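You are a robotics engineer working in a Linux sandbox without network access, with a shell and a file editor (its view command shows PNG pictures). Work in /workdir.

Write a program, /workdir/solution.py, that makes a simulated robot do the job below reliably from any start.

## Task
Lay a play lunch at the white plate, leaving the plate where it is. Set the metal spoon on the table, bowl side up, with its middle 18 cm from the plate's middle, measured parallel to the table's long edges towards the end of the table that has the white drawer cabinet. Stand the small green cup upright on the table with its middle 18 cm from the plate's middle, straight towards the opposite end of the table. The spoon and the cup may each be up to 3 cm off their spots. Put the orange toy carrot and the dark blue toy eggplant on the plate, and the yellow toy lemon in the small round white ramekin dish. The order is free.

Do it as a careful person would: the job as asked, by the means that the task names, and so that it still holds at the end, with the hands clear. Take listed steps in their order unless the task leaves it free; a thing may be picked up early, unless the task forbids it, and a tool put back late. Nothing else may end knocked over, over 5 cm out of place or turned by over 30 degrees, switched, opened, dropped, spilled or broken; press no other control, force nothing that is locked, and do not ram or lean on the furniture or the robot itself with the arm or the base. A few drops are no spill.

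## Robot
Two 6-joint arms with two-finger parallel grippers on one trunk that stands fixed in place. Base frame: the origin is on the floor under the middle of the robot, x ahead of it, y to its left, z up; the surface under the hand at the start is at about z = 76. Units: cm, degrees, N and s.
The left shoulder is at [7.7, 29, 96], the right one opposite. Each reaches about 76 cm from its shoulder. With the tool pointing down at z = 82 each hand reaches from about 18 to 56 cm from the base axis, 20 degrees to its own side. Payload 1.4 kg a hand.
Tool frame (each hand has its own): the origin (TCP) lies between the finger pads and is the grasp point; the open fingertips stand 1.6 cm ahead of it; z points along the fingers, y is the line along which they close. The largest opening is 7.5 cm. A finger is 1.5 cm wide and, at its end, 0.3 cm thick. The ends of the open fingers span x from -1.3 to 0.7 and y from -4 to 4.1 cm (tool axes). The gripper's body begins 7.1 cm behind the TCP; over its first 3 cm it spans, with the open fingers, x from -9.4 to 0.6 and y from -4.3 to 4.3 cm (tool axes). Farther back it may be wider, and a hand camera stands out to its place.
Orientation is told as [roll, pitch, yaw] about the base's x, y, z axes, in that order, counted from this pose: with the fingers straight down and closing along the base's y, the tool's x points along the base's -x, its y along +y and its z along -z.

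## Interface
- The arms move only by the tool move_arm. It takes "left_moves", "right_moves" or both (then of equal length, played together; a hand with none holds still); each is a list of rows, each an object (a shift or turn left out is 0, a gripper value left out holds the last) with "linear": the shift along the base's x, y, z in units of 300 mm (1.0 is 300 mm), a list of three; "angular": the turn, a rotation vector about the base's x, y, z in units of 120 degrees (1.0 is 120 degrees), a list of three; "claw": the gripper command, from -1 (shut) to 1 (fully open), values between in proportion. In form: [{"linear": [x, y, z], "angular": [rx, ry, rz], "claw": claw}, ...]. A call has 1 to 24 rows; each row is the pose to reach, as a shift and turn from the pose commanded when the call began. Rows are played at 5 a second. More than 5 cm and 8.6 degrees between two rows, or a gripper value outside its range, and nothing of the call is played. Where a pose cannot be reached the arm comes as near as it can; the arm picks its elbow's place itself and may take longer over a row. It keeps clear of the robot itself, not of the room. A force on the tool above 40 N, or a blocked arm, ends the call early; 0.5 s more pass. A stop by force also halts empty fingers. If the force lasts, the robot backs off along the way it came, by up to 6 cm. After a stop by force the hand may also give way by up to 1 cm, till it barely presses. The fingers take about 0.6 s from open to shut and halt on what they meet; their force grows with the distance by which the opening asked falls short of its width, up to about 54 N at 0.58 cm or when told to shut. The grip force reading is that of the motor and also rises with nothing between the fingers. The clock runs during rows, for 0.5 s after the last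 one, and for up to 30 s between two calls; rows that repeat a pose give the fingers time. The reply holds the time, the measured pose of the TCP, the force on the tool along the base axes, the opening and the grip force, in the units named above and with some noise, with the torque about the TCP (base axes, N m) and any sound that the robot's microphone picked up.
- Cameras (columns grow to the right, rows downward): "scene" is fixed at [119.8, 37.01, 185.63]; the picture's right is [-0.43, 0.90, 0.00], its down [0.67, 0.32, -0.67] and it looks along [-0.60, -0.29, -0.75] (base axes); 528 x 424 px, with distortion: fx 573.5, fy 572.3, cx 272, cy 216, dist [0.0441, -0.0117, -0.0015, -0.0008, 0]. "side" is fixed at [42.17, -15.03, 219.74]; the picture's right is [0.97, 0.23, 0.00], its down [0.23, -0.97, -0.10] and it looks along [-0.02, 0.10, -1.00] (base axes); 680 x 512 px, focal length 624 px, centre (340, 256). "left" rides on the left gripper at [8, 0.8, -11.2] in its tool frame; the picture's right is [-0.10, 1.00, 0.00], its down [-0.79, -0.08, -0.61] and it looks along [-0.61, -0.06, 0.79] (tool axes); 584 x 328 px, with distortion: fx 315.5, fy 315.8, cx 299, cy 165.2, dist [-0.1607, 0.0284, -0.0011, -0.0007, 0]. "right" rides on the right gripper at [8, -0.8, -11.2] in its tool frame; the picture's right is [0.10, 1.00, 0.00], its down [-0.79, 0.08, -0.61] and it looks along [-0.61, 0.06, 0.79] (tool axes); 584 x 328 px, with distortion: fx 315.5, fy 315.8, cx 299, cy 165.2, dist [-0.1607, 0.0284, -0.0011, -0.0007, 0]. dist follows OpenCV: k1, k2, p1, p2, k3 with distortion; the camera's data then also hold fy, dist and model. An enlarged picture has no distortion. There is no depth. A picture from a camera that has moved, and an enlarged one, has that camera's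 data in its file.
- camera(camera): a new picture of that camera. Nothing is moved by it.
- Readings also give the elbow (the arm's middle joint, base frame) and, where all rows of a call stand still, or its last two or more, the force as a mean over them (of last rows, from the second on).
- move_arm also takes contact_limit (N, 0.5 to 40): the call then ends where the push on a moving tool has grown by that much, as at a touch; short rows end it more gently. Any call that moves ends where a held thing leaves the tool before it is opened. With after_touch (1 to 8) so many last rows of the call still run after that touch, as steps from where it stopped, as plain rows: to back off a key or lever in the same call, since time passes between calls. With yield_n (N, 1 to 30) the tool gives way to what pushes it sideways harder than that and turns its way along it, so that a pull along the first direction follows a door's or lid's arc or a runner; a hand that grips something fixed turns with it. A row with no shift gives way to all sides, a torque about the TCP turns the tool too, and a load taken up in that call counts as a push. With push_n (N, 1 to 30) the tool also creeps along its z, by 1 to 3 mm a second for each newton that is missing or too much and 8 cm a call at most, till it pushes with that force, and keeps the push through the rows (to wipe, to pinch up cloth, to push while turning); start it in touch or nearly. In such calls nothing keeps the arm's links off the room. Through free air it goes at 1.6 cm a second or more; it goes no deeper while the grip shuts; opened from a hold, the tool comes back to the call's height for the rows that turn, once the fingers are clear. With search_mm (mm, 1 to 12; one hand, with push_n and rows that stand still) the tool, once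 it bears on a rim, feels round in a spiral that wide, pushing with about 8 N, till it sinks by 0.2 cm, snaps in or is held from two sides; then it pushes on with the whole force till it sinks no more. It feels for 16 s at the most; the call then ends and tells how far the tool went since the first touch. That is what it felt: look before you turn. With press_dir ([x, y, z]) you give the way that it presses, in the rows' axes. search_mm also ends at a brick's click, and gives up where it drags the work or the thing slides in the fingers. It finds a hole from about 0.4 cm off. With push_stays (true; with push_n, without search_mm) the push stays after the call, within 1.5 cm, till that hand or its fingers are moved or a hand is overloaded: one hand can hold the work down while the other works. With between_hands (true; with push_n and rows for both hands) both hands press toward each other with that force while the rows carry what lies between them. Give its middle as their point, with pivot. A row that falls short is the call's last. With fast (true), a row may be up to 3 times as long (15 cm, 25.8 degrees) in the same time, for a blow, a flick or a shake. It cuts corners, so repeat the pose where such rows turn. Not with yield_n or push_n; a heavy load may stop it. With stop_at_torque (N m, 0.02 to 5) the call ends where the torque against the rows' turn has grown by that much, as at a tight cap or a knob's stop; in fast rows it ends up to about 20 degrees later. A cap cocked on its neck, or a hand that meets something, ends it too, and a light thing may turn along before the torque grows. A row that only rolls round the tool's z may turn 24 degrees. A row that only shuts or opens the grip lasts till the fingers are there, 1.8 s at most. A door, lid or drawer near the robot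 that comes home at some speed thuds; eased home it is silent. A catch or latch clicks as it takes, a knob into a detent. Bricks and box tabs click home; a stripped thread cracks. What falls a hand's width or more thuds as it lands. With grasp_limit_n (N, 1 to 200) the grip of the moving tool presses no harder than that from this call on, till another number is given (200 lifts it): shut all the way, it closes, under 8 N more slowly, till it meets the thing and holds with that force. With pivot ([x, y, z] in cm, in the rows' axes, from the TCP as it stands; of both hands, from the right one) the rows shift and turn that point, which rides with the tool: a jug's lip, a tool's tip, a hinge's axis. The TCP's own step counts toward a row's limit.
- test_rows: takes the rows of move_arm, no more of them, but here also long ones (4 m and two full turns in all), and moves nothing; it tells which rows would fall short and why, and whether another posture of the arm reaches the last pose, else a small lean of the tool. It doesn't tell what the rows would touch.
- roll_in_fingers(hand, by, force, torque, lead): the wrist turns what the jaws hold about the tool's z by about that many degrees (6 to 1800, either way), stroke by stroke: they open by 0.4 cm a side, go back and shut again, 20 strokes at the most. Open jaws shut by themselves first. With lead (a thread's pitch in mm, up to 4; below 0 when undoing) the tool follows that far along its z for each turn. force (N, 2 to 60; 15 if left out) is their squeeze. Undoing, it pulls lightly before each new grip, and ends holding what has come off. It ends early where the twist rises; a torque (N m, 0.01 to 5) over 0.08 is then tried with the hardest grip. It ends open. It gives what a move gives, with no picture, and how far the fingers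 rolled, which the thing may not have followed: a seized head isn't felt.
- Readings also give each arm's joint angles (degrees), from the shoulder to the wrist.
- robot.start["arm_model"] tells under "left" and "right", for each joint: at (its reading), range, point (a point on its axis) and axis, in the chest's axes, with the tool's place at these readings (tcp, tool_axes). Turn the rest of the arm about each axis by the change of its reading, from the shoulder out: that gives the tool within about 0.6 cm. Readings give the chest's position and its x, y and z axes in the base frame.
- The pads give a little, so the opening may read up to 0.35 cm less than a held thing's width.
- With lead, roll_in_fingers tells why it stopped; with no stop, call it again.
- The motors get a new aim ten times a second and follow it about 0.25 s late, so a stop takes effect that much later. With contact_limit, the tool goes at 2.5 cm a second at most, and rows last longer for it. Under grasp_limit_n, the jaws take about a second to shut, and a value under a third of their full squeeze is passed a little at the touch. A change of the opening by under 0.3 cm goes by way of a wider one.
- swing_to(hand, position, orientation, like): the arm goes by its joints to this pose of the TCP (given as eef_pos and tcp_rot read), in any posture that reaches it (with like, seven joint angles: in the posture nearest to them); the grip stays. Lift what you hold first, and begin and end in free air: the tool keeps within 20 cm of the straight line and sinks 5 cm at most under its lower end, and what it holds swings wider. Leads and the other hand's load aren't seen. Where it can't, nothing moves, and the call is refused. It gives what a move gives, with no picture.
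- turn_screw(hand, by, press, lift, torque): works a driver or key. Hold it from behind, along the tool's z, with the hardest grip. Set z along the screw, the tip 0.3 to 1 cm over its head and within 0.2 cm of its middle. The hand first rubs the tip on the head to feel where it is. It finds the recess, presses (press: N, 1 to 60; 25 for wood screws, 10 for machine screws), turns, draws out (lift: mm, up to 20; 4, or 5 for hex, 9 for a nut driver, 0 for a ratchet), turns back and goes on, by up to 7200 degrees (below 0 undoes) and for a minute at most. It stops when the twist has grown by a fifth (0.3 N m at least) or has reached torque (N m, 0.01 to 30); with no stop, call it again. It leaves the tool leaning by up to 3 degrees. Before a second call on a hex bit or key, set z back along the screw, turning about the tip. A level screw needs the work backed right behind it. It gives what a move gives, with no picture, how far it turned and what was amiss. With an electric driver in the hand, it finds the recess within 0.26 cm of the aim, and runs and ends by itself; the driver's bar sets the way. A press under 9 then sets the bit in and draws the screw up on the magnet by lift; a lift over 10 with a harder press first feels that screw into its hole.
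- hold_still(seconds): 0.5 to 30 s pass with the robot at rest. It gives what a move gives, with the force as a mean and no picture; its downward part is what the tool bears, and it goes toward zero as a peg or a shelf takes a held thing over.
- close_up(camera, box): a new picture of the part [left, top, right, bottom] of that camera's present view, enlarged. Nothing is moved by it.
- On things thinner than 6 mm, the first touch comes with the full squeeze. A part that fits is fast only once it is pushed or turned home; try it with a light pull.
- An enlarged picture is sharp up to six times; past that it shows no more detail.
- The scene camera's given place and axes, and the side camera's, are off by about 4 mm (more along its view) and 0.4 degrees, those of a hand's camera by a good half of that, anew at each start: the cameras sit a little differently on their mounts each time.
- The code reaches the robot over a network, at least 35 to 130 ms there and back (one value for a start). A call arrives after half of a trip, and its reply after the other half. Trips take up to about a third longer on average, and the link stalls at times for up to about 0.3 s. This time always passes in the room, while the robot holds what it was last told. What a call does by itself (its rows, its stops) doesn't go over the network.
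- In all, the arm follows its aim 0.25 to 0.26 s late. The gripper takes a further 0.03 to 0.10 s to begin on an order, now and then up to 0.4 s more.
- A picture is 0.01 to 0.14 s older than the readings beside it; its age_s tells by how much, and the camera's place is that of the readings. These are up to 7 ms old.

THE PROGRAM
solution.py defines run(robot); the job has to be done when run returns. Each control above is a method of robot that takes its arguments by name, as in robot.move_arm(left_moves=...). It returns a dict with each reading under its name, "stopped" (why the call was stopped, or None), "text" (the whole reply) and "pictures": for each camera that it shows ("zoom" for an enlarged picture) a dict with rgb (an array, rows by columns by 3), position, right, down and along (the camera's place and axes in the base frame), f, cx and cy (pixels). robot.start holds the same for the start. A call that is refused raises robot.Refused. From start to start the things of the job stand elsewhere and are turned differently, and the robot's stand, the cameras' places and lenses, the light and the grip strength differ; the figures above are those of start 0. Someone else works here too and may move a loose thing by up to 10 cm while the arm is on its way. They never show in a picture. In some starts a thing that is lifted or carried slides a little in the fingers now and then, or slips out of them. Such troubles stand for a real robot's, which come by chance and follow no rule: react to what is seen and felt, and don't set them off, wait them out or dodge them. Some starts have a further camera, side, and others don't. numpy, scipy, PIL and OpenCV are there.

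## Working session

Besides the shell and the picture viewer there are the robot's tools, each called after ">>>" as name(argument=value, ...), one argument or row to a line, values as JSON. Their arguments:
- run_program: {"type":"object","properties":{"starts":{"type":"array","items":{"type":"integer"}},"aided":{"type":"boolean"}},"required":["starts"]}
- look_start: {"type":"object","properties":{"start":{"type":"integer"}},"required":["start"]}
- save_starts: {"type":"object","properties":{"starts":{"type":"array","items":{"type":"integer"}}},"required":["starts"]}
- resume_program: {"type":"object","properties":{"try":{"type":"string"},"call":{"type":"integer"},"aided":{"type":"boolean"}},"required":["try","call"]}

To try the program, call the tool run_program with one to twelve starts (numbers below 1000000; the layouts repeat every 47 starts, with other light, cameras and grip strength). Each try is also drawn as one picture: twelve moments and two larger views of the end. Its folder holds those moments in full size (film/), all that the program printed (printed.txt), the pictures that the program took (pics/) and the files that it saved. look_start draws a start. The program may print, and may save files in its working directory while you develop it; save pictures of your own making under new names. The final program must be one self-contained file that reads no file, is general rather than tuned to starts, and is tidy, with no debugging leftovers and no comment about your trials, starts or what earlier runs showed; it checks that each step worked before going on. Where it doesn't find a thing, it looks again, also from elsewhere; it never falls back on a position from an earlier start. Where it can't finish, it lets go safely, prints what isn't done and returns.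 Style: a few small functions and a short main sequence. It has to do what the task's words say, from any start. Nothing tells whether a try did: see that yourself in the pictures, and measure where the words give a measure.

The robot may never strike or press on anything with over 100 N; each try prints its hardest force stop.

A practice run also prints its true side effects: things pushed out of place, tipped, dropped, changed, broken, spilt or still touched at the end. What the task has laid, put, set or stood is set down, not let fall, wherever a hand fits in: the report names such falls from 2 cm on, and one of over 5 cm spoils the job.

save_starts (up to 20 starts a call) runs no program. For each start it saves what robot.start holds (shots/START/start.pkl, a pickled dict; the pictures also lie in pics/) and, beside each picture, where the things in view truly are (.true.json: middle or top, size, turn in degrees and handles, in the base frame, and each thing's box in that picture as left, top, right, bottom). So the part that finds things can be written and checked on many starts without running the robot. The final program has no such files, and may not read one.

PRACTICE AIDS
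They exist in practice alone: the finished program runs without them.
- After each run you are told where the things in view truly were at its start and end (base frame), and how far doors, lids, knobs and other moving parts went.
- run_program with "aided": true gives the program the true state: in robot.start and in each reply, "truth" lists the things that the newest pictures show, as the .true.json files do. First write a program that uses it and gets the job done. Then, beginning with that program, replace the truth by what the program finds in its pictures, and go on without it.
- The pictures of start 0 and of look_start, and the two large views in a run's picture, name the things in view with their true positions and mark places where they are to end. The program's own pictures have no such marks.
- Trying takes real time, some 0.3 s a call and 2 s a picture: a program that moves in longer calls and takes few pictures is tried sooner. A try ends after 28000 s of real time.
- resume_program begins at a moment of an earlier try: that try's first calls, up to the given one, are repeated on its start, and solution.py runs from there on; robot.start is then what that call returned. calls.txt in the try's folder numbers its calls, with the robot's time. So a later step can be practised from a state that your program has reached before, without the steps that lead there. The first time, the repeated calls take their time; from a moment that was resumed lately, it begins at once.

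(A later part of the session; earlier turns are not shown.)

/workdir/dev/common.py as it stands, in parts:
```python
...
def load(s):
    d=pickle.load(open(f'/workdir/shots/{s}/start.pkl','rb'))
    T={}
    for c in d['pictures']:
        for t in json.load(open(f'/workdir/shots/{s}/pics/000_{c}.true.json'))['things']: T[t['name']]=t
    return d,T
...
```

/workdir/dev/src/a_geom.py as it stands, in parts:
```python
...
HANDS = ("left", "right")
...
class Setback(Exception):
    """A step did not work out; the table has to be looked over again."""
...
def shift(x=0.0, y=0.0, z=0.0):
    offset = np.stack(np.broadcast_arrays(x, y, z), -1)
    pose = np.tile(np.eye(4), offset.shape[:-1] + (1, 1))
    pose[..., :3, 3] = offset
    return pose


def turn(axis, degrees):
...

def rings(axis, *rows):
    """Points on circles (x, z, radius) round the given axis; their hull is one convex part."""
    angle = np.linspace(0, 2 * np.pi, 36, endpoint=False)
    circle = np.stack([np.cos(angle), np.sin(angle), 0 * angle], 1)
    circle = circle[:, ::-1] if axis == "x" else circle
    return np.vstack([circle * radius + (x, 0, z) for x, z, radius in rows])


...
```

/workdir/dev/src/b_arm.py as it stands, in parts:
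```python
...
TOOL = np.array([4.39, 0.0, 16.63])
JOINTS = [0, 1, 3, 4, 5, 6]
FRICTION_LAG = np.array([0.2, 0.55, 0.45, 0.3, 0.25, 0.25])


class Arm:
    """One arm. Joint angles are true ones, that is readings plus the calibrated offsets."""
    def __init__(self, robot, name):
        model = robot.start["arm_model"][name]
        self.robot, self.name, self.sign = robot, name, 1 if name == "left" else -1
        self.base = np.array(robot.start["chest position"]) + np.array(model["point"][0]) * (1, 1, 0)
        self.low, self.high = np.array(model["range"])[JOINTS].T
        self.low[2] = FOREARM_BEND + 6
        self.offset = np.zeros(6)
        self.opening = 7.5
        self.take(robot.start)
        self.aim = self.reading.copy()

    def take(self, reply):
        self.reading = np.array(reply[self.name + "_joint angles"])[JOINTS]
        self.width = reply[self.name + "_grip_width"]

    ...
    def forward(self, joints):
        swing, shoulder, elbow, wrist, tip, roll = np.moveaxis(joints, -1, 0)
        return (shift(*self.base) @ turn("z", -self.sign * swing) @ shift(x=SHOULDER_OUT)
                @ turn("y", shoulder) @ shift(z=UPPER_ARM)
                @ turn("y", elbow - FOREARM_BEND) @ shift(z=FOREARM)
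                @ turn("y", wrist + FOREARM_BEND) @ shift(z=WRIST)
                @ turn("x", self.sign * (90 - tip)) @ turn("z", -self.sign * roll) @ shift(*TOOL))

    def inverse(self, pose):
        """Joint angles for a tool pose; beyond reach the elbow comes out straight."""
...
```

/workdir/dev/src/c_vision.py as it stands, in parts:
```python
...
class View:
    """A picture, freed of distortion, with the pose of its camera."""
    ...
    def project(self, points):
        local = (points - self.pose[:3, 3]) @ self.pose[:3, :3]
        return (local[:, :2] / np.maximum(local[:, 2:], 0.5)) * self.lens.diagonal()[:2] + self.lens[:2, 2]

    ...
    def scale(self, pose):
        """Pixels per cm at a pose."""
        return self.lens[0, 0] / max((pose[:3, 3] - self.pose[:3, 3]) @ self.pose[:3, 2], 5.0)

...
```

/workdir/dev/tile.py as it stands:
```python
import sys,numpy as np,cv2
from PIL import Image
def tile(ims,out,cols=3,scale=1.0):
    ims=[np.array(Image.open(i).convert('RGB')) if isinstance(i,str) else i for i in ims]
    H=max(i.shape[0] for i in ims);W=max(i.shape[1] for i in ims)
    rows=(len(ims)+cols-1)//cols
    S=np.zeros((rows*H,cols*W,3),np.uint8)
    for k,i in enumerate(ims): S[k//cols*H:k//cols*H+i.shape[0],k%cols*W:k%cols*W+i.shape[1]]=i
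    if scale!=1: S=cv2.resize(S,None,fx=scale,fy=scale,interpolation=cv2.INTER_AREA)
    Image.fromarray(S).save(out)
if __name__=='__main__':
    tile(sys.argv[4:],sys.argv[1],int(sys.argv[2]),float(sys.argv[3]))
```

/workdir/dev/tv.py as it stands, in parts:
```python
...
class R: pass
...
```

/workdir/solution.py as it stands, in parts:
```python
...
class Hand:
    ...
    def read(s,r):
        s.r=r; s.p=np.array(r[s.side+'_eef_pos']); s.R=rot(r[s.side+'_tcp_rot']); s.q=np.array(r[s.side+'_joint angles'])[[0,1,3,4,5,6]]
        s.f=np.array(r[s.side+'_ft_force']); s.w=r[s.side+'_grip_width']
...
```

```bash
cd /workdir; cat dev/src/c_vision.py; cat dev/tv.py dev/common.py dev/base.py
```

```text
# ---------------------------------------------------------------- pictures

def colour_masks(rgb):
    """Which pixels may belong to what. Colours are taken relative to the table's own."""
    image = cv2.GaussianBlur(rgb.astype(np.float32), (0, 0), 0.7)
    hue, saturation, value = cv2.split(cv2.cvtColor(image, cv2.COLOR_RGB2HSV))
    woody = ((abs(hue - 33) < 9) & (abs(saturation - 0.6) < 0.22) & (value > 0.45 * np.percentile(value, 90)))
    wood = np.median(image[woody], 0) if woody.sum() > 300 else np.percentile(value, 90) * np.array([1, 0.7, 0.35])
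    r, light, b = cv2.split(np.log((image + 0.03 * wood[1]) / (wood + 0.03 * wood[1])))
    red, blue = r - light, b - light
    grey = (abs(red + 0.42) < 0.18) & (abs(blue - 0.62) < 0.33)
    leaf = (red < -0.8) & (blue < 0.8)
    masks = {
        "table": (abs(red) < 0.14) & (abs(blue) < 0.45) & (light > -0.55),
        "plate": grey & (light > -0.15),
        "ramekin": grey & (light > -0.1),
        "cabinet": grey & (light > -0.3),
        "cup": (red < -0.2) & (red > -1.15) & (blue < np.minimum(0.33, -0.85 * red - 0.12)) & (light < 0.4),
        "lemon": (blue < -0.7) & (red > -0.45) & (red < 0.12 - 0.35 * np.minimum(light, 0)),
        "carrot": (red > 0.22) & (blue < 0.5 * red - 0.35) & (r > -1.2) | leaf,
        "eggplant": (blue > 1.05) & (red > -0.8) & (b > -1.0),
        "spoon": (red < -0.11) & (red > -0.7) & (blue > 0.05) & (blue < 1.2) | (light < -1.3) & (red < 0.1),
    }
    return {name: mask.astype(np.uint8) for name, mask in masks.items()}


def grown(mask, pixels):
    return (cv2.distanceTransform(1 - mask, cv2.DIST_L2, 3) <= pixels).astype(np.uint8)


def contours(mask):
    return [c[:, 0] for c in cv2.findContours(mask, cv2.RETR_EXTERNAL, cv2.CHAIN_APPROX_NONE)[0]]


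def outside_by(points, polygon):
    """Signed distance of points from a convex polygon."""
    side = np.roll(polygon, -1, 0) - polygon
    normal = side[:, ::-1] * (1, -1) / (np.linalg.norm(side, axis=1, keepdims=True) + 1e-9)
    return (points @ normal.T - (polygon * normal).sum(1)).max(1)


class View:
    """A picture, freed of distortion, with the pose of its camera."""

    def __init__(self, camera, picture, arm=None):
        self.camera, self.arm = camera, arm
        self.lens = np.array([[picture["f"], 0, picture["cx"] - 0.5],
                              [0, picture.get("fy", picture["f"]), picture["cy"] - 0.5], [0, 0, 1]])
        distortion = np.array(picture.get("dist", np.zeros(5)), float)
        self.masks = colour_masks(cv2.undistort(picture["rgb"], self.lens, distortion))
        filled = cv2.undistort(np.full(picture["rgb"].shape[:2], 255, np.uint8), self.lens, distortion)
        self.hidden = np.pad(filled[1:-1, 1:-1] < 255, 1, constant_values=True).astype(np.uint8)
        self.told = np.eye(4)
        self.told[:3] = np.column_stack([picture[key] for key in ("right", "down", "along", "position")])
        self.pose = self.told
        if arm:
            self.reading = arm.reading
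            self.hidden |= grown(self.cover(gripper_parts(arm.width), arm.forward(arm.reading)), 7)
            self.told = np.linalg.inv(arm.forward(arm.reading)) @ self.told

    def corrected_pose(self, correction):
        """correction: the camera's error on its mount (6), then the arm's joint offsets (6)."""
        pose = self.told @ nudge(correction[:6])
        return self.arm.forward(self.reading + correction[6:]) @ pose if self.arm else pose

    def project(self, points):
        local = (points - self.pose[:3, 3]) @ self.pose[:3, :3]
        return (local[:, :2] / np.maximum(local[:, 2:], 0.5)) * self.lens.diagonal()[:2] + self.lens[:2, 2]

    def on_level(self, pixels, z):
        """Where the rays of these pixels meet a height; rays near the horizon end far away."""
        rays = np.c_[pixels, np.ones(len(pixels))] @ np.linalg.inv(self.lens).T @ self.pose[:3, :3].T
        return self.pose[:3, 3] + rays * (z - self.pose[2, 3]) / np.minimum(rays[:, 2:], -0.01)

    def scale(self, pose):
        """Pixels per cm at a pose."""
        return self.lens[0, 0] / max((pose[:3, 3] - self.pose[:3, 3]) @ self.pose[:3, 2], 5.0)

    def outlines(self, parts, pose):
        pixels = [self.project(placed(pose, part)) for part in parts]
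        return [p[cv2.convexHull(p.astype(np.float32), returnPoints=False)[:, 0]] for p in pixels]

    def cover(self, parts, pose):
        mask = np.zeros_like(self.hidden)
        for outline in self.outlines(parts, pose):
            cv2.fillConvexPoly(mask, np.round(np.clip(outline, -2e4, 2e4) * 8).astype(np.int32), 1, shift=3)
        return mask


# A sighting's support is the share of the thing's visible outline that the picture bears out.
Sighting = namedtuple("Sighting", "pose support visible")
ON_TABLE = np.array([3, 3, 0.02, 0.1, 0.1, 60])
ROUGHLY_ON_TABLE = np.array([4, 4, 2, 0.1, 0.1, 60])


def edge_points(mask, kind, blocked):
    """Points on the outer edge of a thing's mask, without those where something hides it."""
    pieces = contours(mask)
    largest = max(map(len, pieces), default=0)
    pieces = [piece for piece in pieces if len(piece) > max(8, 0.12 * largest)]
    if not pieces:
        return np.zeros((0, 2), int)
    points = np.vstack(pieces)
    if kind != "spoon":
        points = points[outside_by(points, cv2.convexHull(points)[:, 0]) > -2]
    return points[blocked[points[:, 1], points[:, 0]] == 0]


def fit(view, kind, pose, freedom, hidden=0, bands=(2.5, 1.2, 0.7)):
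    """Move a thing's outline onto the picture's edges. freedom: how far each of its six ways may give."""
    parts, hidden = SHAPES[kind].parts, view.hidden | hidden
    blocked, step = grown(hidden, 2), np.zeros(7)
    for band in bands:
        scale = view.scale(pose @ nudge(step[:6]))
        zone = grown(view.cover(parts, pose @ nudge(step[:6])), band * scale + 1)
        mask = view.masks[kind] & zone & (1 - hidden)
        edge = edge_points(mask, kind, blocked | grown(1 - zone, 1.5))
        if len(edge) < 12:
            return Sighting(pose, 0.0, 0.0)
        edge, noise = edge[::len(edge) // 120 + 1], 0.6 + 0.1 * band * scale

        def misfit(step):
            outlines = view.outlines(parts, pose @ nudge(step[:6]))
            gap = (np.min([outside_by(edge, outline) for outline in outlines], 0) + 0.5 - step[6]) / noise
            robust = np.sign(gap) * np.sqrt(np.log1p(gap ** 2))
            return np.r_[robust * np.sqrt(60 / len(edge)), step[:6] / freedom, step[6] / 0.3]

        step = least_squares(misfit, step, x_scale=np.r_[np.minimum(freedom, (1, 1, 1, 10, 10, 10)), 0.3],
                             method="lm", ftol=1e-4, max_nfev=250).x
    pose = pose @ nudge(step[:6])
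    cover = view.cover(parts, pose)
    if not cover.any():
        return Sighting(pose, 0.0, 0.0)
    x, y = np.vstack(contours(cover)).T
    rim = np.zeros_like(mask)
    cv2.drawContours(rim, [piece[:, None] for piece in contours(mask)], -1, 1)
    free = blocked[y, x] == 0
    near = grown(rim, 1.2 + 0.2 * scale)[y, x]
    return Sighting(pose, float(near[free].sum() / max(free.sum(), 15)), float(free.mean()))


def candidates(view, kind, plausible, hidden=0):
    """Sightings, best first, at all blobs of a thing's colour and size that lie at a plausible place."""
    shape, mask = SHAPES[kind], view.masks[kind] & (1 - (view.hidden | hidden))
    core_x, core_z, radius = shape.core
    found = []
    for piece in contours(mask):
        if len(piece) < 16:
            continue
        blob = cv2.drawContours(np.zeros_like(mask), [piece[:, None]], -1, 1, -1)
        _, depth, _, pixel = cv2.minMaxLoc(cv2.distanceTransform(blob, cv2.DIST_L2, 3))
        x, y, _ = view.on_level([pixel], TABLE_Z + core_z)[0]
        core = shift(x, y, TABLE_Z)
        if not (plausible(core) and 0.4 < depth / view.scale(core) / radius < 1.5):
            continue
        guesses = core @ turn("z", np.arange(0, 1 if shape.round else 360, 10)) @ shift(x=-core_x)
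        covers = [view.cover(shape.parts, guess) for guess in guesses]
        best = np.argmax([(cover & mask).sum() - 0.4 * cover.sum() for cover in covers])
        found.append(fit(view, kind, guesses[best], ROUGHLY_ON_TABLE if view.arm else ON_TABLE, hidden))
    return sorted(found, key=lambda sighting: -sighting.support)

import sys,time
from common import *
exec(''.join(open(f'src/{f}.py').read() for f in('a_geom','b_arm','c_vision')))
NAMES={'spoon':'spoon','cup':'small play cup','carrot':'toy carrot','plate':'side plate','eggplant':'toy eggplant','lemon':'toy lemon','ramekin':'ramekin'}
class R: pass
def yaw(p): return np.degrees(np.arctan2(p[1,0],p[0,0]))
if __name__=='__main__':
  t0=time.time()
  for s in starts():
    d,T=load(s);r=R();r.start=d
    a=Arm(r,'left');assert np.abs(a.inverse(a.pose)-a.joints).max()<1e-6 and np.abs(a.pose[:3,3]-d['left_eef_pos']).max()<.2
    v=View(sys.argv[1],d['pictures'][sys.argv[1]]);o=[]
    for k,n in NAMES.items():
        c=candidates(v,k,lambda p:np.hypot(*p[:2,3])<95)
        if not c: o.append(f'{k[:3]} NONE');continue
        e=c[0].pose[:2,3]-T[n]['centre'][:2];dy=(yaw(c[0].pose)-T[n]['yaw']+90)%180-90
        o.append(f"{k[:3]} {c[0].support:.2f}/{c[1].support if len(c)>1 else 0:.1f} "+(f"{e[0]:.1f},{e[1]:.1f}" if np.hypot(*e)<3 else 'WRONG')+(f' Y{dy:.0f}' if abs(dy)>8 and not SHAPES[k].round else ''))
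    print(s,' | '.join(o))
  print(time.time()-t0)
import json,pickle,os,numpy as np
def load(s):
    d=pickle.load(open(f'/workdir/shots/{s}/start.pkl','rb'))
    T={}
    for c in d['pictures']:
        for t in json.load(open(f'/workdir/shots/{s}/pics/000_{c}.true.json'))['things']: T[t['name']]=t
    return d,T
def starts():
    return sorted(int(s) for s in os.listdir('/workdir/shots'))
import numpy as np, cv2, pickle
from scipy.spatial.transform import Rotation as Rot
DOWN=np.diag([-1.,1.,-1.])
def rot(rpy): return Rot.from_euler('xyz',rpy,degrees=True).as_matrix()@DOWN
def tool(yaw,tilt=0,lean=0):
    return Rot.from_euler('ZXY',[yaw,lean,-tilt],degrees=True).as_matrix()@DOWN
LO=np.array([-148,-88,2,-88,2,-118.]);HI=np.array([173,118,175,88,178,118.])
def ik(side,p,R):
    sg=1 if side=='left' else -1
    x,z=R[...,0],R[...,2]
    w=p-16.63*z-4.39*x-[6,30*sg,96]
    az=np.arctan2(w[...,1],w[...,0]);c,s=np.cos(az),np.sin(az)
    zr,zs=z[...,0]*c+z[...,1]*s,z[...,1]*c-z[...,0]*s
    ph=np.arctan2(zr,z[...,2])%(2*np.pi)
    x0=np.stack([np.cos(ph)*c,np.cos(ph)*s,-np.sin(ph)],-1)
    roll=np.arctan2((np.cross(z,x0)*x).sum(-1),(x0*x).sum(-1))
    r=np.hypot(w[...,0],w[...,1])-2-7.4*np.sin(ph);h=w[...,2]-7.4*np.cos(ph)
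    k=(r*r+h*h-26.4**2-25.22**2)/(2*26.4*25.22)
    e=np.arccos(np.clip(k,-1,1))
    sh=np.arctan2(r,h)-np.arctan2(25.22*np.sin(e),26.4+25.22*np.cos(e))
    e=e+np.radians(13.76)
    q=np.degrees(np.stack([-sg*az,sh,e,ph-sh-e,np.pi/2+sg*np.arcsin(np.clip(zs,-1,1)),-sg*roll],-1))
    return q,np.hypot(r,h)
def ok(side,p,R,m=2):
    q,d=ik(side,np.array(p,float),R)
    return ((q>LO+m)&(q<HI-m)).all(-1)&(d<51.4)
class Hand:
    def __init__(s,robot,side):
        s.robot,s.side=robot,side; s.read(robot.start); s.cp,s.cR=s.p.copy(),s.R.copy()
    def read(s,r):
        s.r=r; s.p=np.array(r[s.side+'_eef_pos']); s.R=rot(r[s.side+'_tcp_rot']); s.q=np.array(r[s.side+'_joint angles'])[[0,1,3,4,5,6]]
        s.f=np.array(r[s.side+'_ft_force']); s.w=r[s.side+'_grip_width']
    def go(s,p,R=None,claw=None,step=4,hold=0,**kw):
        p=np.array(p,float); R=s.cR if R is None else R
        rv=Rot.from_matrix(R@s.cR.T).as_rotvec()
        n=int(max(1,np.ceil(np.linalg.norm(p-s.cp)/step),np.ceil(np.degrees(np.linalg.norm(rv))/8)))
        poses=[(s.cp+(p-s.cp)*k/n,Rot.from_rotvec(rv*k/n).as_matrix()@s.cR) for k in range(1,n+1)]+[(p,R)]*hold
        for i in range(0,len(poses),24):
            rows=[dict(linear=list((a-s.cp)/30),angular=list(Rot.from_matrix(b@s.cR.T).as_rotvec(degrees=True)/120),**({} if claw is None else {'claw':claw})) for a,b in poses[i:i+24]]
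            r=s.robot.move_arm(**{s.side+'_moves':rows},**kw); s.read(r)
            s.cp,s.cR=poses[i:i+24][-1]
            if r['stopped'] or 'out of reach' in r['text']:
                print('STOP',r['stopped'],[l for l in r['text'].split('\n') if 'reach' in l or 'stop' in l or 'touch' in l]); s.cp,s.cR=s.p.copy(),s.R.copy(); return False
        return True
```

```bash
cd /workdir/dev; python3 tile.py t.png 2 1 ../start0/pics/000_scene.png ../start0/pics/000_side.png ../start0/pics/000_left.png ../start0/pics/000_right.png; python3 - <<'E'
from common import *
d,T=load(0)
for k,v in T.items(): print(k,v)
print(d.keys()); print(d['arm_model']['left'])
print({k:(v if k!='rgb' else v.shape) for k,v in d['pictures']['left'].items()})
E
```

```text
spoon {'name': 'spoon', 'centre': [27.5, -14.7, 76.9], 'size': [18.9, 3.9, 1.8], 'yaw': -30.0, 'tilt': 0, 'foot_top_z': [76.0, 77.8], 'handles': [[25.2, -13.4, 76.8]], 'box': [269, 300, 307, 334]}
work table {'name': 'work table', 'top': [80.0, -25.0, 76.0], 'size': [116.0, 60.0], 'yaw': -90.0}
small play cup {'name': 'small play cup', 'centre': [38.2, 32.8, 79.0], 'size': [6.2, 6.0, 6.0], 'yaw': 3.0, 'tilt': 0, 'foot_top_z': [76.0, 82.0], 'box': [354, 96, 382, 127]}
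toy carrot {'name': 'toy carrot', 'centre': [30.0, 13.8, 78.0], 'size': [11.4, 4.0, 4.0], 'yaw': -17.0, 'tilt': 0, 'foot_top_z': [76.0, 80.0], 'box': [293, 174, 335, 200]}
side plate {'name': 'side plate', 'centre': [50.9, 11.9, 77.0], 'size': [20.0, 19.7, 2.0], 'yaw': -90.0, 'tilt': 0, 'foot_top_z': [76.0, 78.0], 'box': [358, 171, 444, 257]}
toy eggplant {'name': 'toy eggplant', 'centre': [27.1, 26.2, 77.6], 'size': [9.1, 3.2, 3.1], 'yaw': 48.0, 'tilt': 0, 'foot_top_z': [76.0, 79.1], 'box': [298, 124, 332, 144]}
toy lemon {'name': 'toy lemon', 'centre': [39.6, -35.5, 78.5], 'size': [7.0, 5.1, 5.1], 'yaw': -78.0, 'tilt': 0, 'foot_top_z': [76.0, 81.1], 'box': [294, 391, 317, 424]}
ramekin {'name': 'ramekin', 'centre': [57.1, -35.5, 78.3], 'size': [9.0, 8.8, 4.6], 'yaw': 142.0, 'tilt': 0, 'foot_top_z': [76.0, 80.6], 'box': [362, 404, 403, 448]}
dict_keys(['stopped', 'text', 'time_s', 'left_eef_pos', 'left_tcp_rot', 'left_ft_force', 'left_moment', 'left_grip_width', 'left_finger_force', 'left_joint angles', 'left_elbow', 'right_eef_pos', 'right_tcp_rot', 'right_ft_force', 'right_moment', 'right_grip_width', 'right_finger_force', 'right_joint angles', 'right_elbow', 'chest position', 'chest axes', 'pictures', 'arm_model'])
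{'at': [30.63, 14.37, 0.0, 88.48, 76.08, 89.47, 30.51], 'range': [[-148.0, 173.0], [-88.0, 118.0], [0.0, 0.0], [2.0, 175.0], [-88.0, 88.0], [2.0, 178.0], [-118.0, 118.0]], 'point': [[6.0, 30.0, -4.09], [7.72, 28.98, 0.0], [7.72, 28.98, 0.0], [13.36, 25.64, 25.57], [35.06, 12.79, 25.97], [38.58, 10.71, 18.65], [35.22, 12.66, 15.05]], 'axis': [[0.0, 0.0, -1.0], [0.5095, 0.8605, 0.0], [0.0, 0.0, 0.0], [0.5095, 0.8605, 0.0], [0.5095, 0.8605, 0.0], [0.8603, -0.5094, 0.0185], [-0.0112, 0.0175, 0.9998]], 'slides': [False, False, False, False, False, False, False], 'tcp': [30.96, 12.44, 1.9], 'tool_axes': [[-0.9999, 0.0021, -0.0112], [0.0023, 0.9998, -0.0174], [0.0112, -0.0175, -0.9998]]}
{'position': array([ 22.95,  13.41, 108.96]), 'right': array([ 0.1009,  0.9948, -0.0163]), 'down': array([ 0.7789, -0.0688,  0.6233]), 'along': array([ 0.6189, -0.0757, -0.7818]), 'f': 315.5, 'cx': 299.0, 'cy': 165.2, 'fy': 315.8, 'dist': array([-0.1607,  0.0284, -0.0011, -0.0007,  0.    ]), 'model': 'radial', 'age_s': 0.039, 'rgb': (328, 584, 3)}
```

View /workdir/dev/t.png

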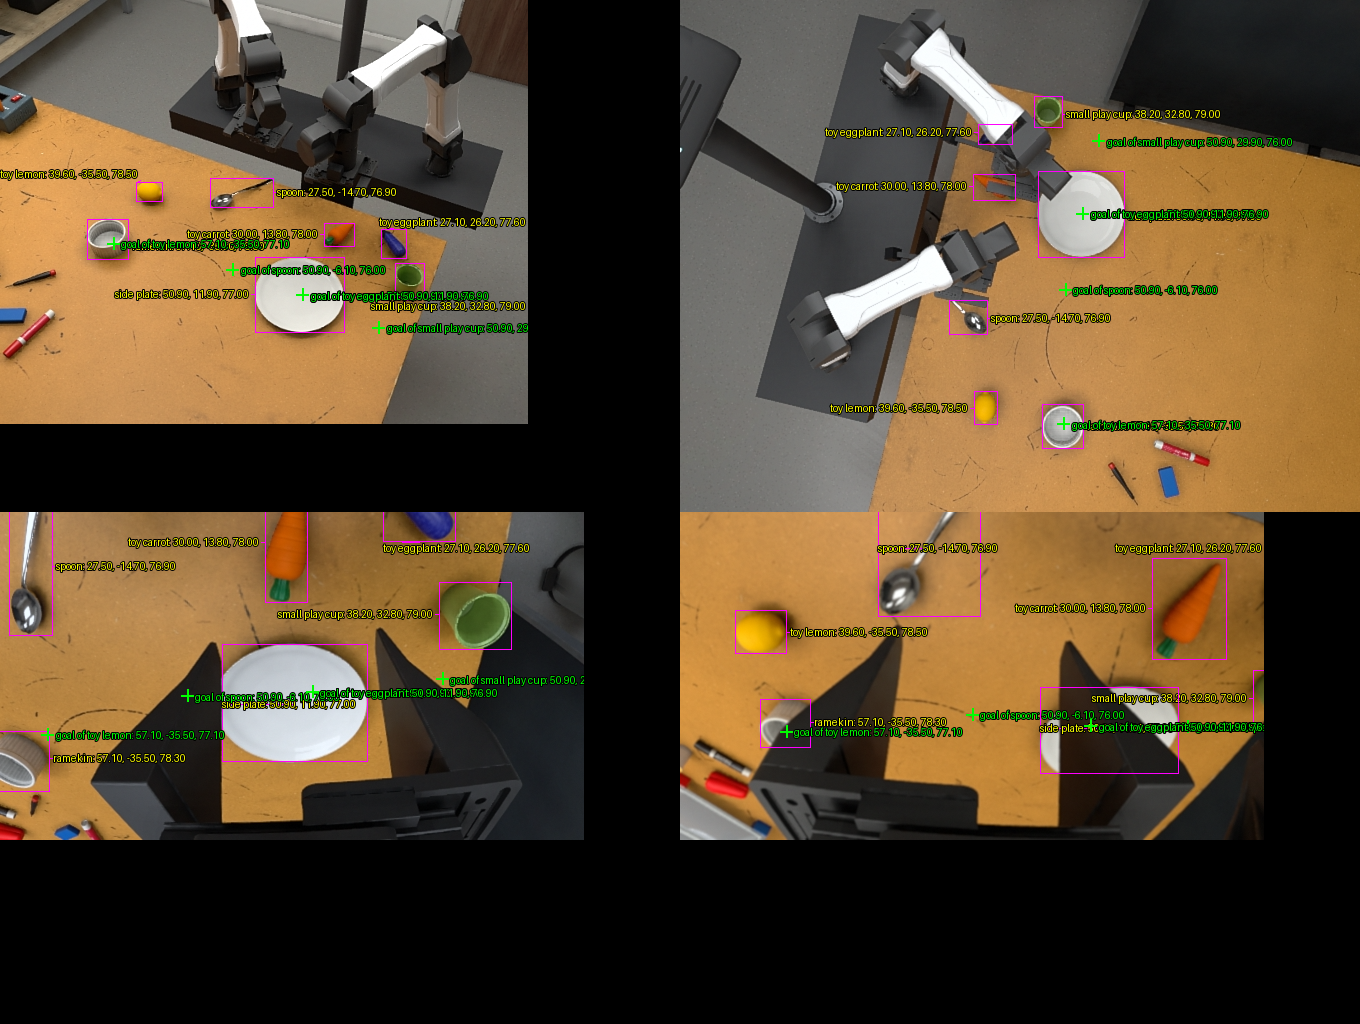

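```bash
cd /workdir; df -h . | tail -1; ls runs/005_start0 runs/005_start0/pics | head -60; cat runs/005_start0/pics/$(ls runs/005_start0/pics | grep json | tail -1); echo; head -12 runs/005_start0/calls.txt | cut -c1-200; du -sh runs/*; python3 - <<'E'
import pickle
d=pickle.load(open('/workdir/shots/0/start.pkl','rb'));print(d['text'])
E
```

```text
/dev/vda        252G  1.9G   80G   3% /
runs/005_start0:
calls.txt
film
film.png
log.pkl
pics
printed.txt
solution.py

runs/005_start0/pics:
000_left.json
000_left.png
000_right.json
000_right.png
000_scene.json
000_scene.png
000_side.json
000_side.png
004_zoom.json
004_zoom.png
005_zoom.json
005_zoom.png
006_zoom.json
006_zoom.png
007_zoom.json
007_zoom.png
008_zoom.json
008_zoom.png
009_zoom.json
009_zoom.png
011_right.json
011_right.png
013_right.json
013_right.png
016_right.json
016_right.png
018_left.json
018_left.png
022_zoom.json
022_zoom.png
024_zoom.json
024_zoom.png
026_zoom.json
026_zoom.png
029_zoom.json
029_zoom.png
035_right.json
035_right.png
040_right.json
040_right.png
{"position": [24.73, -5.73, 92.01], "right": [-0.9795, 0.201, -0.0186], "down": [0.109, 0.6039, 0.7896], "along": [0.1699, 0.7712, -0.6134], "f": 315.5, "cx": 299.0, "cy": 165.2, "fy": 315.8, "dist": [-0.1607, 0.0284, -0.0011, -0.0007, 0], "model": "radial", "age_s": 0.04}
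1 3.0 s move_arm
2 6.0 s move_arm
3 6.0 s close_up
4 6.1 s close_up
5 6.2 s close_up
6 6.3 s close_up
7 6.3 s close_up
8 6.4 s close_up
9 8.2 s move_arm
10 8.3 s camera
11 9.9 s move_arm
12 9.9 s camera
7.9M	runs/003_start0
51M	runs/004_start0
51M	runs/004_start13
50M	runs/004_start6
23M	runs/005_start0
24M	runs/006_start13
19M	runs/far_start13
time_s: 0.0
left_eef_pos: [30.95, 12.45, 97.89]
left_tcp_rot: [-1.0, -0.6, -0.1]
left_ft_force: [-0.2, 0.2, 1.0]
left_moment: [-0.03, 0.0, 0.0]
left_grip_width: 7.48
left_finger_force: 0.0
left_joint angles: [30.6, 14.4, 0.0, 88.5, 76.1, 89.5, 30.5]
left_elbow: [13.35, 25.55, 121.41]
right_eef_pos: [26.29, -7.63, 97.71]
right_tcp_rot: [0.2, -0.4, 0.1]
right_ft_force: [0.2, 0.8, -0.5]
right_moment: [-0.02, 0.0, 0.01]
right_grip_width: 7.51
right_finger_force: 0.1
right_joint angles: [42.3, 12.9, 0.0, 90.7, 75.9, 90.1, 42.1]
right_elbow: [11.79, -24.7, 121.82]
chest position: [-0.01, 0.01, 96.01]
chest axes: [[1.0, 0.0, 0.0], [0.0, 1.0, 0.0], [0.0, 0.0, 1.0]]
```

```bash
cd /workdir/dev; python3 - <<'E'
from common import *
from tile import tile
tile([load(s)[0]['pictures'][c]['rgb'] for s in (3,11,20) for c in('scene','side')],'t.png',2,1)
E
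```

```text
(no output)
```

View /workdir/dev/t.png

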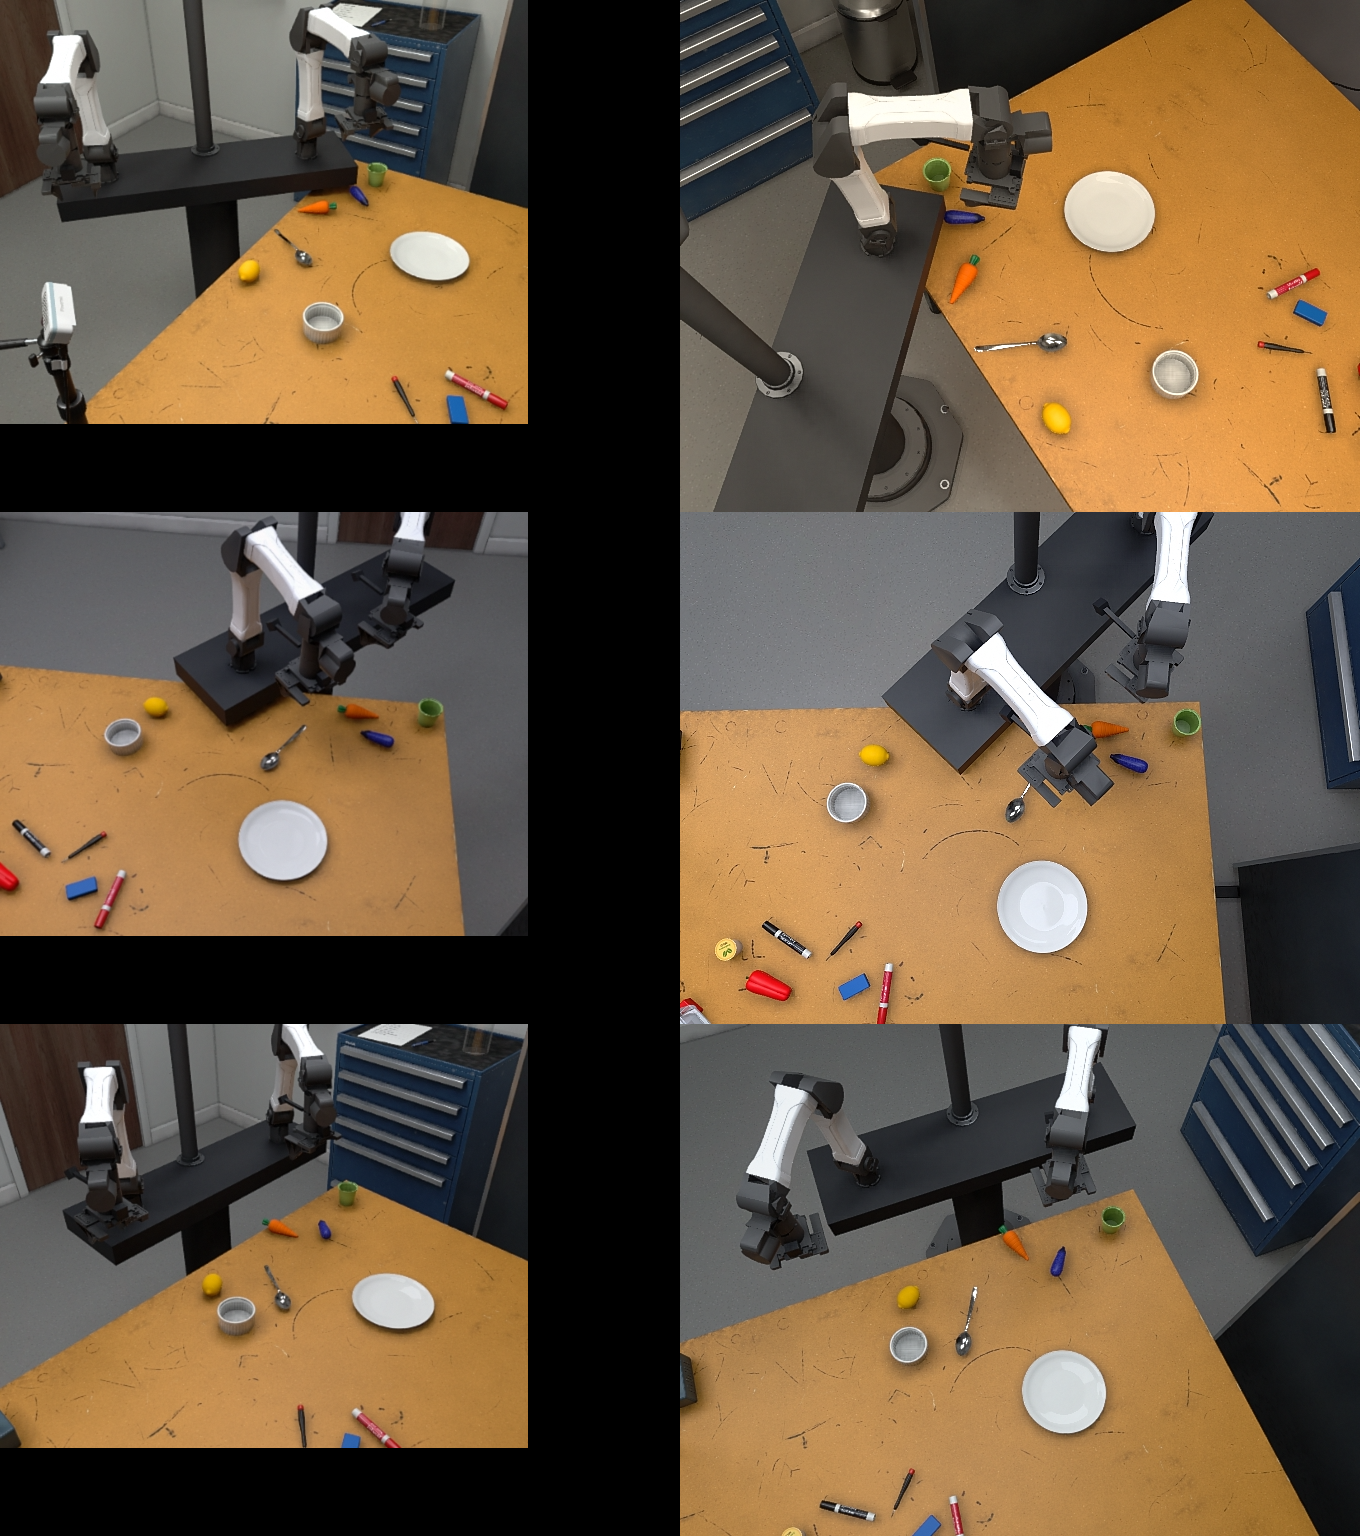

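```bash
cd /workdir/dev; cat >> src/b_arm.py <<'E'

    def posture(self, swing, radius, z, tilt, twist=0):
        """Joint angles that hold the tool so far out from the arm's base; swing counts inward."""
        return self.inverse(shift(*self.base[:2], z) @ turn("z", -self.sign * swing) @ shift(x=radius)
                            @ turn("z", -self.sign * twist) @ turn("y", 180 - tilt))

    def follow(self, path, pace=4.0, **limits):
        """Move along joint angles, at pace cm a row. Each joint's aim leads it by its friction."""
        stops = np.vstack([self.goal + self.offset, path]) - self.offset
        fine = resampled(stops, np.arange(len(stops)), 20 * len(stops))
        steps = np.diff(fine, axis=0)
        aims = np.vstack([self.aim, fine[1:] + self.bias + FRICTION_LAG * np.sign(steps)])
        distance, angle = (np.linalg.norm(part, axis=1) for part in
                           changes(self.forward(aims[:-1]), self.forward(aims[1:])))
        progress = np.r_[0, np.cumsum(np.maximum(distance / pace, angle / 8) + 1e-9)]
        aims, self.goal = resampled(aims, progress, int(progress[-1]) + 2)[1:], stops[-1]
        for first in range(0, len(aims), 24):
            self.play(aims[first:first + 24], **limits)

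    def settle(self, tolerance=0.2, **limits):
        """Soft joints stop short: correct the aim until the readings agree with the goal."""
        for _ in range(4):
            distance, angle = map(np.linalg.norm, changes(self.forward(self.reading), self.forward(self.goal)))
            if distance < tolerance and angle < 1:
                return
            error = np.clip(self.goal - self.reading, -1, 1)
            self.bias = self.bias + error
            lead = np.where(abs(error) > 0.07, FRICTION_LAG * np.sign(error), self.aim + error - self.goal - self.bias)
            self.play([self.goal + self.bias + lead] * 2, **limits)

    def grip(self, opening):
        self.opening = np.clip(opening, 0, FULL_OPENING)
        self.play([self.aim] * 2, grasp_limit_n=GRIP_FORCE)

    def play(self, aims, **limits):
        shifts, turns = changes(self.forward(self.aim), self.forward(np.array(aims)))
        rows = [{"linear": (linear / 30).tolist(), "angular": (angular / 120).tolist(),
                 "claw": float(2 * self.opening / FULL_OPENING - 1)} for linear, angular in zip(shifts, turns)]
        reply = self.robot.move_arm(**{self.name + "_moves": rows}, **limits)
        self.take(reply)
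        self.aim = aims[-1]
        if reply["stopped"] or "out of reach" in reply["text"]:
            self.aim, self.goal, self.bias = self.reading, self.reading, np.zeros(6)
            raise Setback(f"the {self.name} arm stopped early ({reply['stopped'] or 'out of reach'})")
E
python3 - <<'E'
import re
p='/workdir/dev/src/b_arm.py';s=open(p).read()
s=s.replace("""        self.opening = 7.5
        self.take(robot.start)
        self.aim = self.reading.copy()
""","""        self.take(robot.start)
        self.opening = FULL_OPENING
        self.aim, self.goal, self.bias = self.reading, self.reading, np.zeros(6)
""")
s=s.replace("JOINTS = [0, 1, 3, 4, 5, 6]\n","JOINTS = [0, 1, 3, 4, 5, 6]\nFULL_OPENING, GRIP_FORCE = 7.5, 35\n")
open(p,'w').write(s)
p='/workdir/dev/src/a_geom.py';s=open(p).read()
s=s.replace('''def rings(axis''','''def changes(a, b):
    """Shift and rotation vector from pose a to pose b, in the base frame."""
    rotation = Rotation.from_matrix(b[..., :3, :3] @ np.swapaxes(a[..., :3, :3], -1, -2))
    return b[..., :3, 3] - a[..., :3, 3], rotation.as_rotvec(degrees=True)


def resampled(rows, progress, count):
    even = np.linspace(0, progress[-1], count)
    return np.stack([np.interp(even, progress, column) for column in rows.T], 1)


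def rings(axis''')
open(p,'w').write(s)
E
cat > src/z_debug.py <<'E'


# ---- development only
import pickle as _pickle, time as _time, traceback as _tb
_LOG = []
def _pack(reply):
    out = dict(reply)
    out["pictures"] = {c: dict(p, rgb=cv2.imencode(".png", p["rgb"])[1]) for c, p in reply.get("pictures", {}).items()}
    return out
class _Recorder:
    def __init__(self, robot):
        self.robot, self.start, self.Refused = robot, robot.start, robot.Refused
        _LOG.append(("start", {}, _pack(robot.start)))
    def __getattr__(self, name):
        def call(**kw):
            reply = getattr(self.robot, name)(**kw)
            _LOG.append((name, kw, _pack(reply)))
            return reply
        return call
def note(tag, **kw):
    _LOG.append(("note", dict(kw, tag=tag), {}))
_run = run
def run(robot):
    t0 = _time.time()
    try:
        _run(_Recorder(robot))
    except Exception:
        print(_tb.format_exc()[-1500:])
    print("real", round(_time.time() - t0), "cpu", round(_time.process_time()), "calls", len(_LOG))
    _pickle.dump(_LOG, open("log.pkl", "wb"))
E
cat > exp4.py <<'E'

SURVEY = ((-25, 26, 100, -5, -15), (-15, 46, 92, 5, 70), (15, 44, 92, 5, -70), (25, 26, 100, -5, 15), (0, 28, 102, 15, 0))
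PANORAMA = ((15, 28, 114, 40), (-55, 28, 114, 40))
PARK = (-50, 25, 101, 10)
NAMES={'spoon':'spoon','cup':'small play cup','carrot':'toy carrot','plate':'side plate','eggplant':'toy eggplant','lemon':'toy lemon','ramekin':'ramekin'}
def run(robot):
    arms=[Arm(robot,n) for n in HANDS]
    T={t['name']:t for t in robot.start['truth']}
    for a in arms: a.follow([a.posture(*PARK)])
    for cam in ('scene','side'):
        if cam not in robot.start['pictures']: continue
        v=View(cam,robot.camera(camera=cam)['pictures'][cam])
        if cam=='side': continue
        for k,n in NAMES.items():
            p=shift(*T[n]['centre']);c=v.project(p[None,:3,3])[0];h=v.scale(p)*(13 if k in('spoon','plate') else 9)
            H,W=v.hidden.shape
            w=h*W/H;c=np.clip(c,(w,h),(W-w,H-h))
            robot.close_up(camera=cam,box=[float(c[0]-w),float(c[1]-h),float(c[0]+w),float(c[1]+h)]);note('zoom',kind=k)
    mid=np.mean([T[n]['centre'] for n in NAMES.values()],0)
    for a in arms:
        d=mid-a.base;sw=np.clip(-a.sign*np.degrees(np.arctan2(d[1],d[0])),-30,45)
        for s,*rest in SURVEY:
            a.follow([a.posture(sw+s,*rest)]);e0=a.reading-a.goal
            if rest[0]>40:
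                a.settle(); note('settle',e0=e0,e1=a.reading-a.goal,bias=a.bias)
            robot.camera(camera=a.name)
        for p in PANORAMA:
            a.follow([a.posture(*p)]);robot.camera(camera=a.name)
        a.follow([a.posture(*PARK)])
E
cat src/a_geom.py src/b_arm.py src/c_vision.py exp4.py src/z_debug.py > ../solution.py
python3 - <<'E'
from tv import *
exec(open('exp4.py').read())
d,T=load(0);r=R();r.start=d
for n in HANDS:
  a=Arm(r,n)
  for p in SURVEY+PANORAMA+(PARK,): print(n,a.posture(*p).round(0),a.forward(a.posture(*p))[:3,3].round(1))
print(a.low,a.high)
E
```

```text
left [-28.  11.  89.  85.  89.  12.] [ 29.6  41.  100. ]
left [-12.  48.  49.  81.  85. -67.] [50.4 41.9 92. ]
left [12. 42. 60. 76. 95. 66.] [48.5 18.6 92. ]
left [ 28.  11.  89.  85.  91. -12.] [ 29.6  19.  100. ]
left [-0. -2. 97. 70. 90. -0.] [ 34.  30. 102.]
left [ 15. -16.  86.  69.  90.  -0.] [ 33.   22.8 114. ]
left [-55. -16.  86.  69.  90.   0.] [ 22.1  52.9 114. ]
left [-50.  -4. 101.  73.  90.  -0.] [ 22.1  49.2 101. ]
right [-28.  11.  89.  85.  89.  12.] [ 29.6 -41.  100. ]
right [-12.  48.  49.  81.  85. -67.] [ 50.4 -41.9  92. ]
right [12. 42. 60. 76. 95. 66.] [ 48.5 -18.6  92. ]
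right [ 28.  11.  89.  85.  91. -12.] [ 29.6 -19.  100. ]
right [ 0. -2. 97. 70. 90.  0.] [ 34. -30. 102.]
right [ 15. -16.  86.  69.  90.  -0.] [ 33.  -22.7 114. ]
right [-55. -16.  86.  69.  90.  -0.] [ 22.1 -52.9 114. ]
right [-50.  -4. 101.  73.  90.  -0.] [ 22.1 -49.1 101. ]
[-148.    -88.     19.76  -88.      2.   -118.  ] [173. 118. 175.  88. 178. 118.]
```

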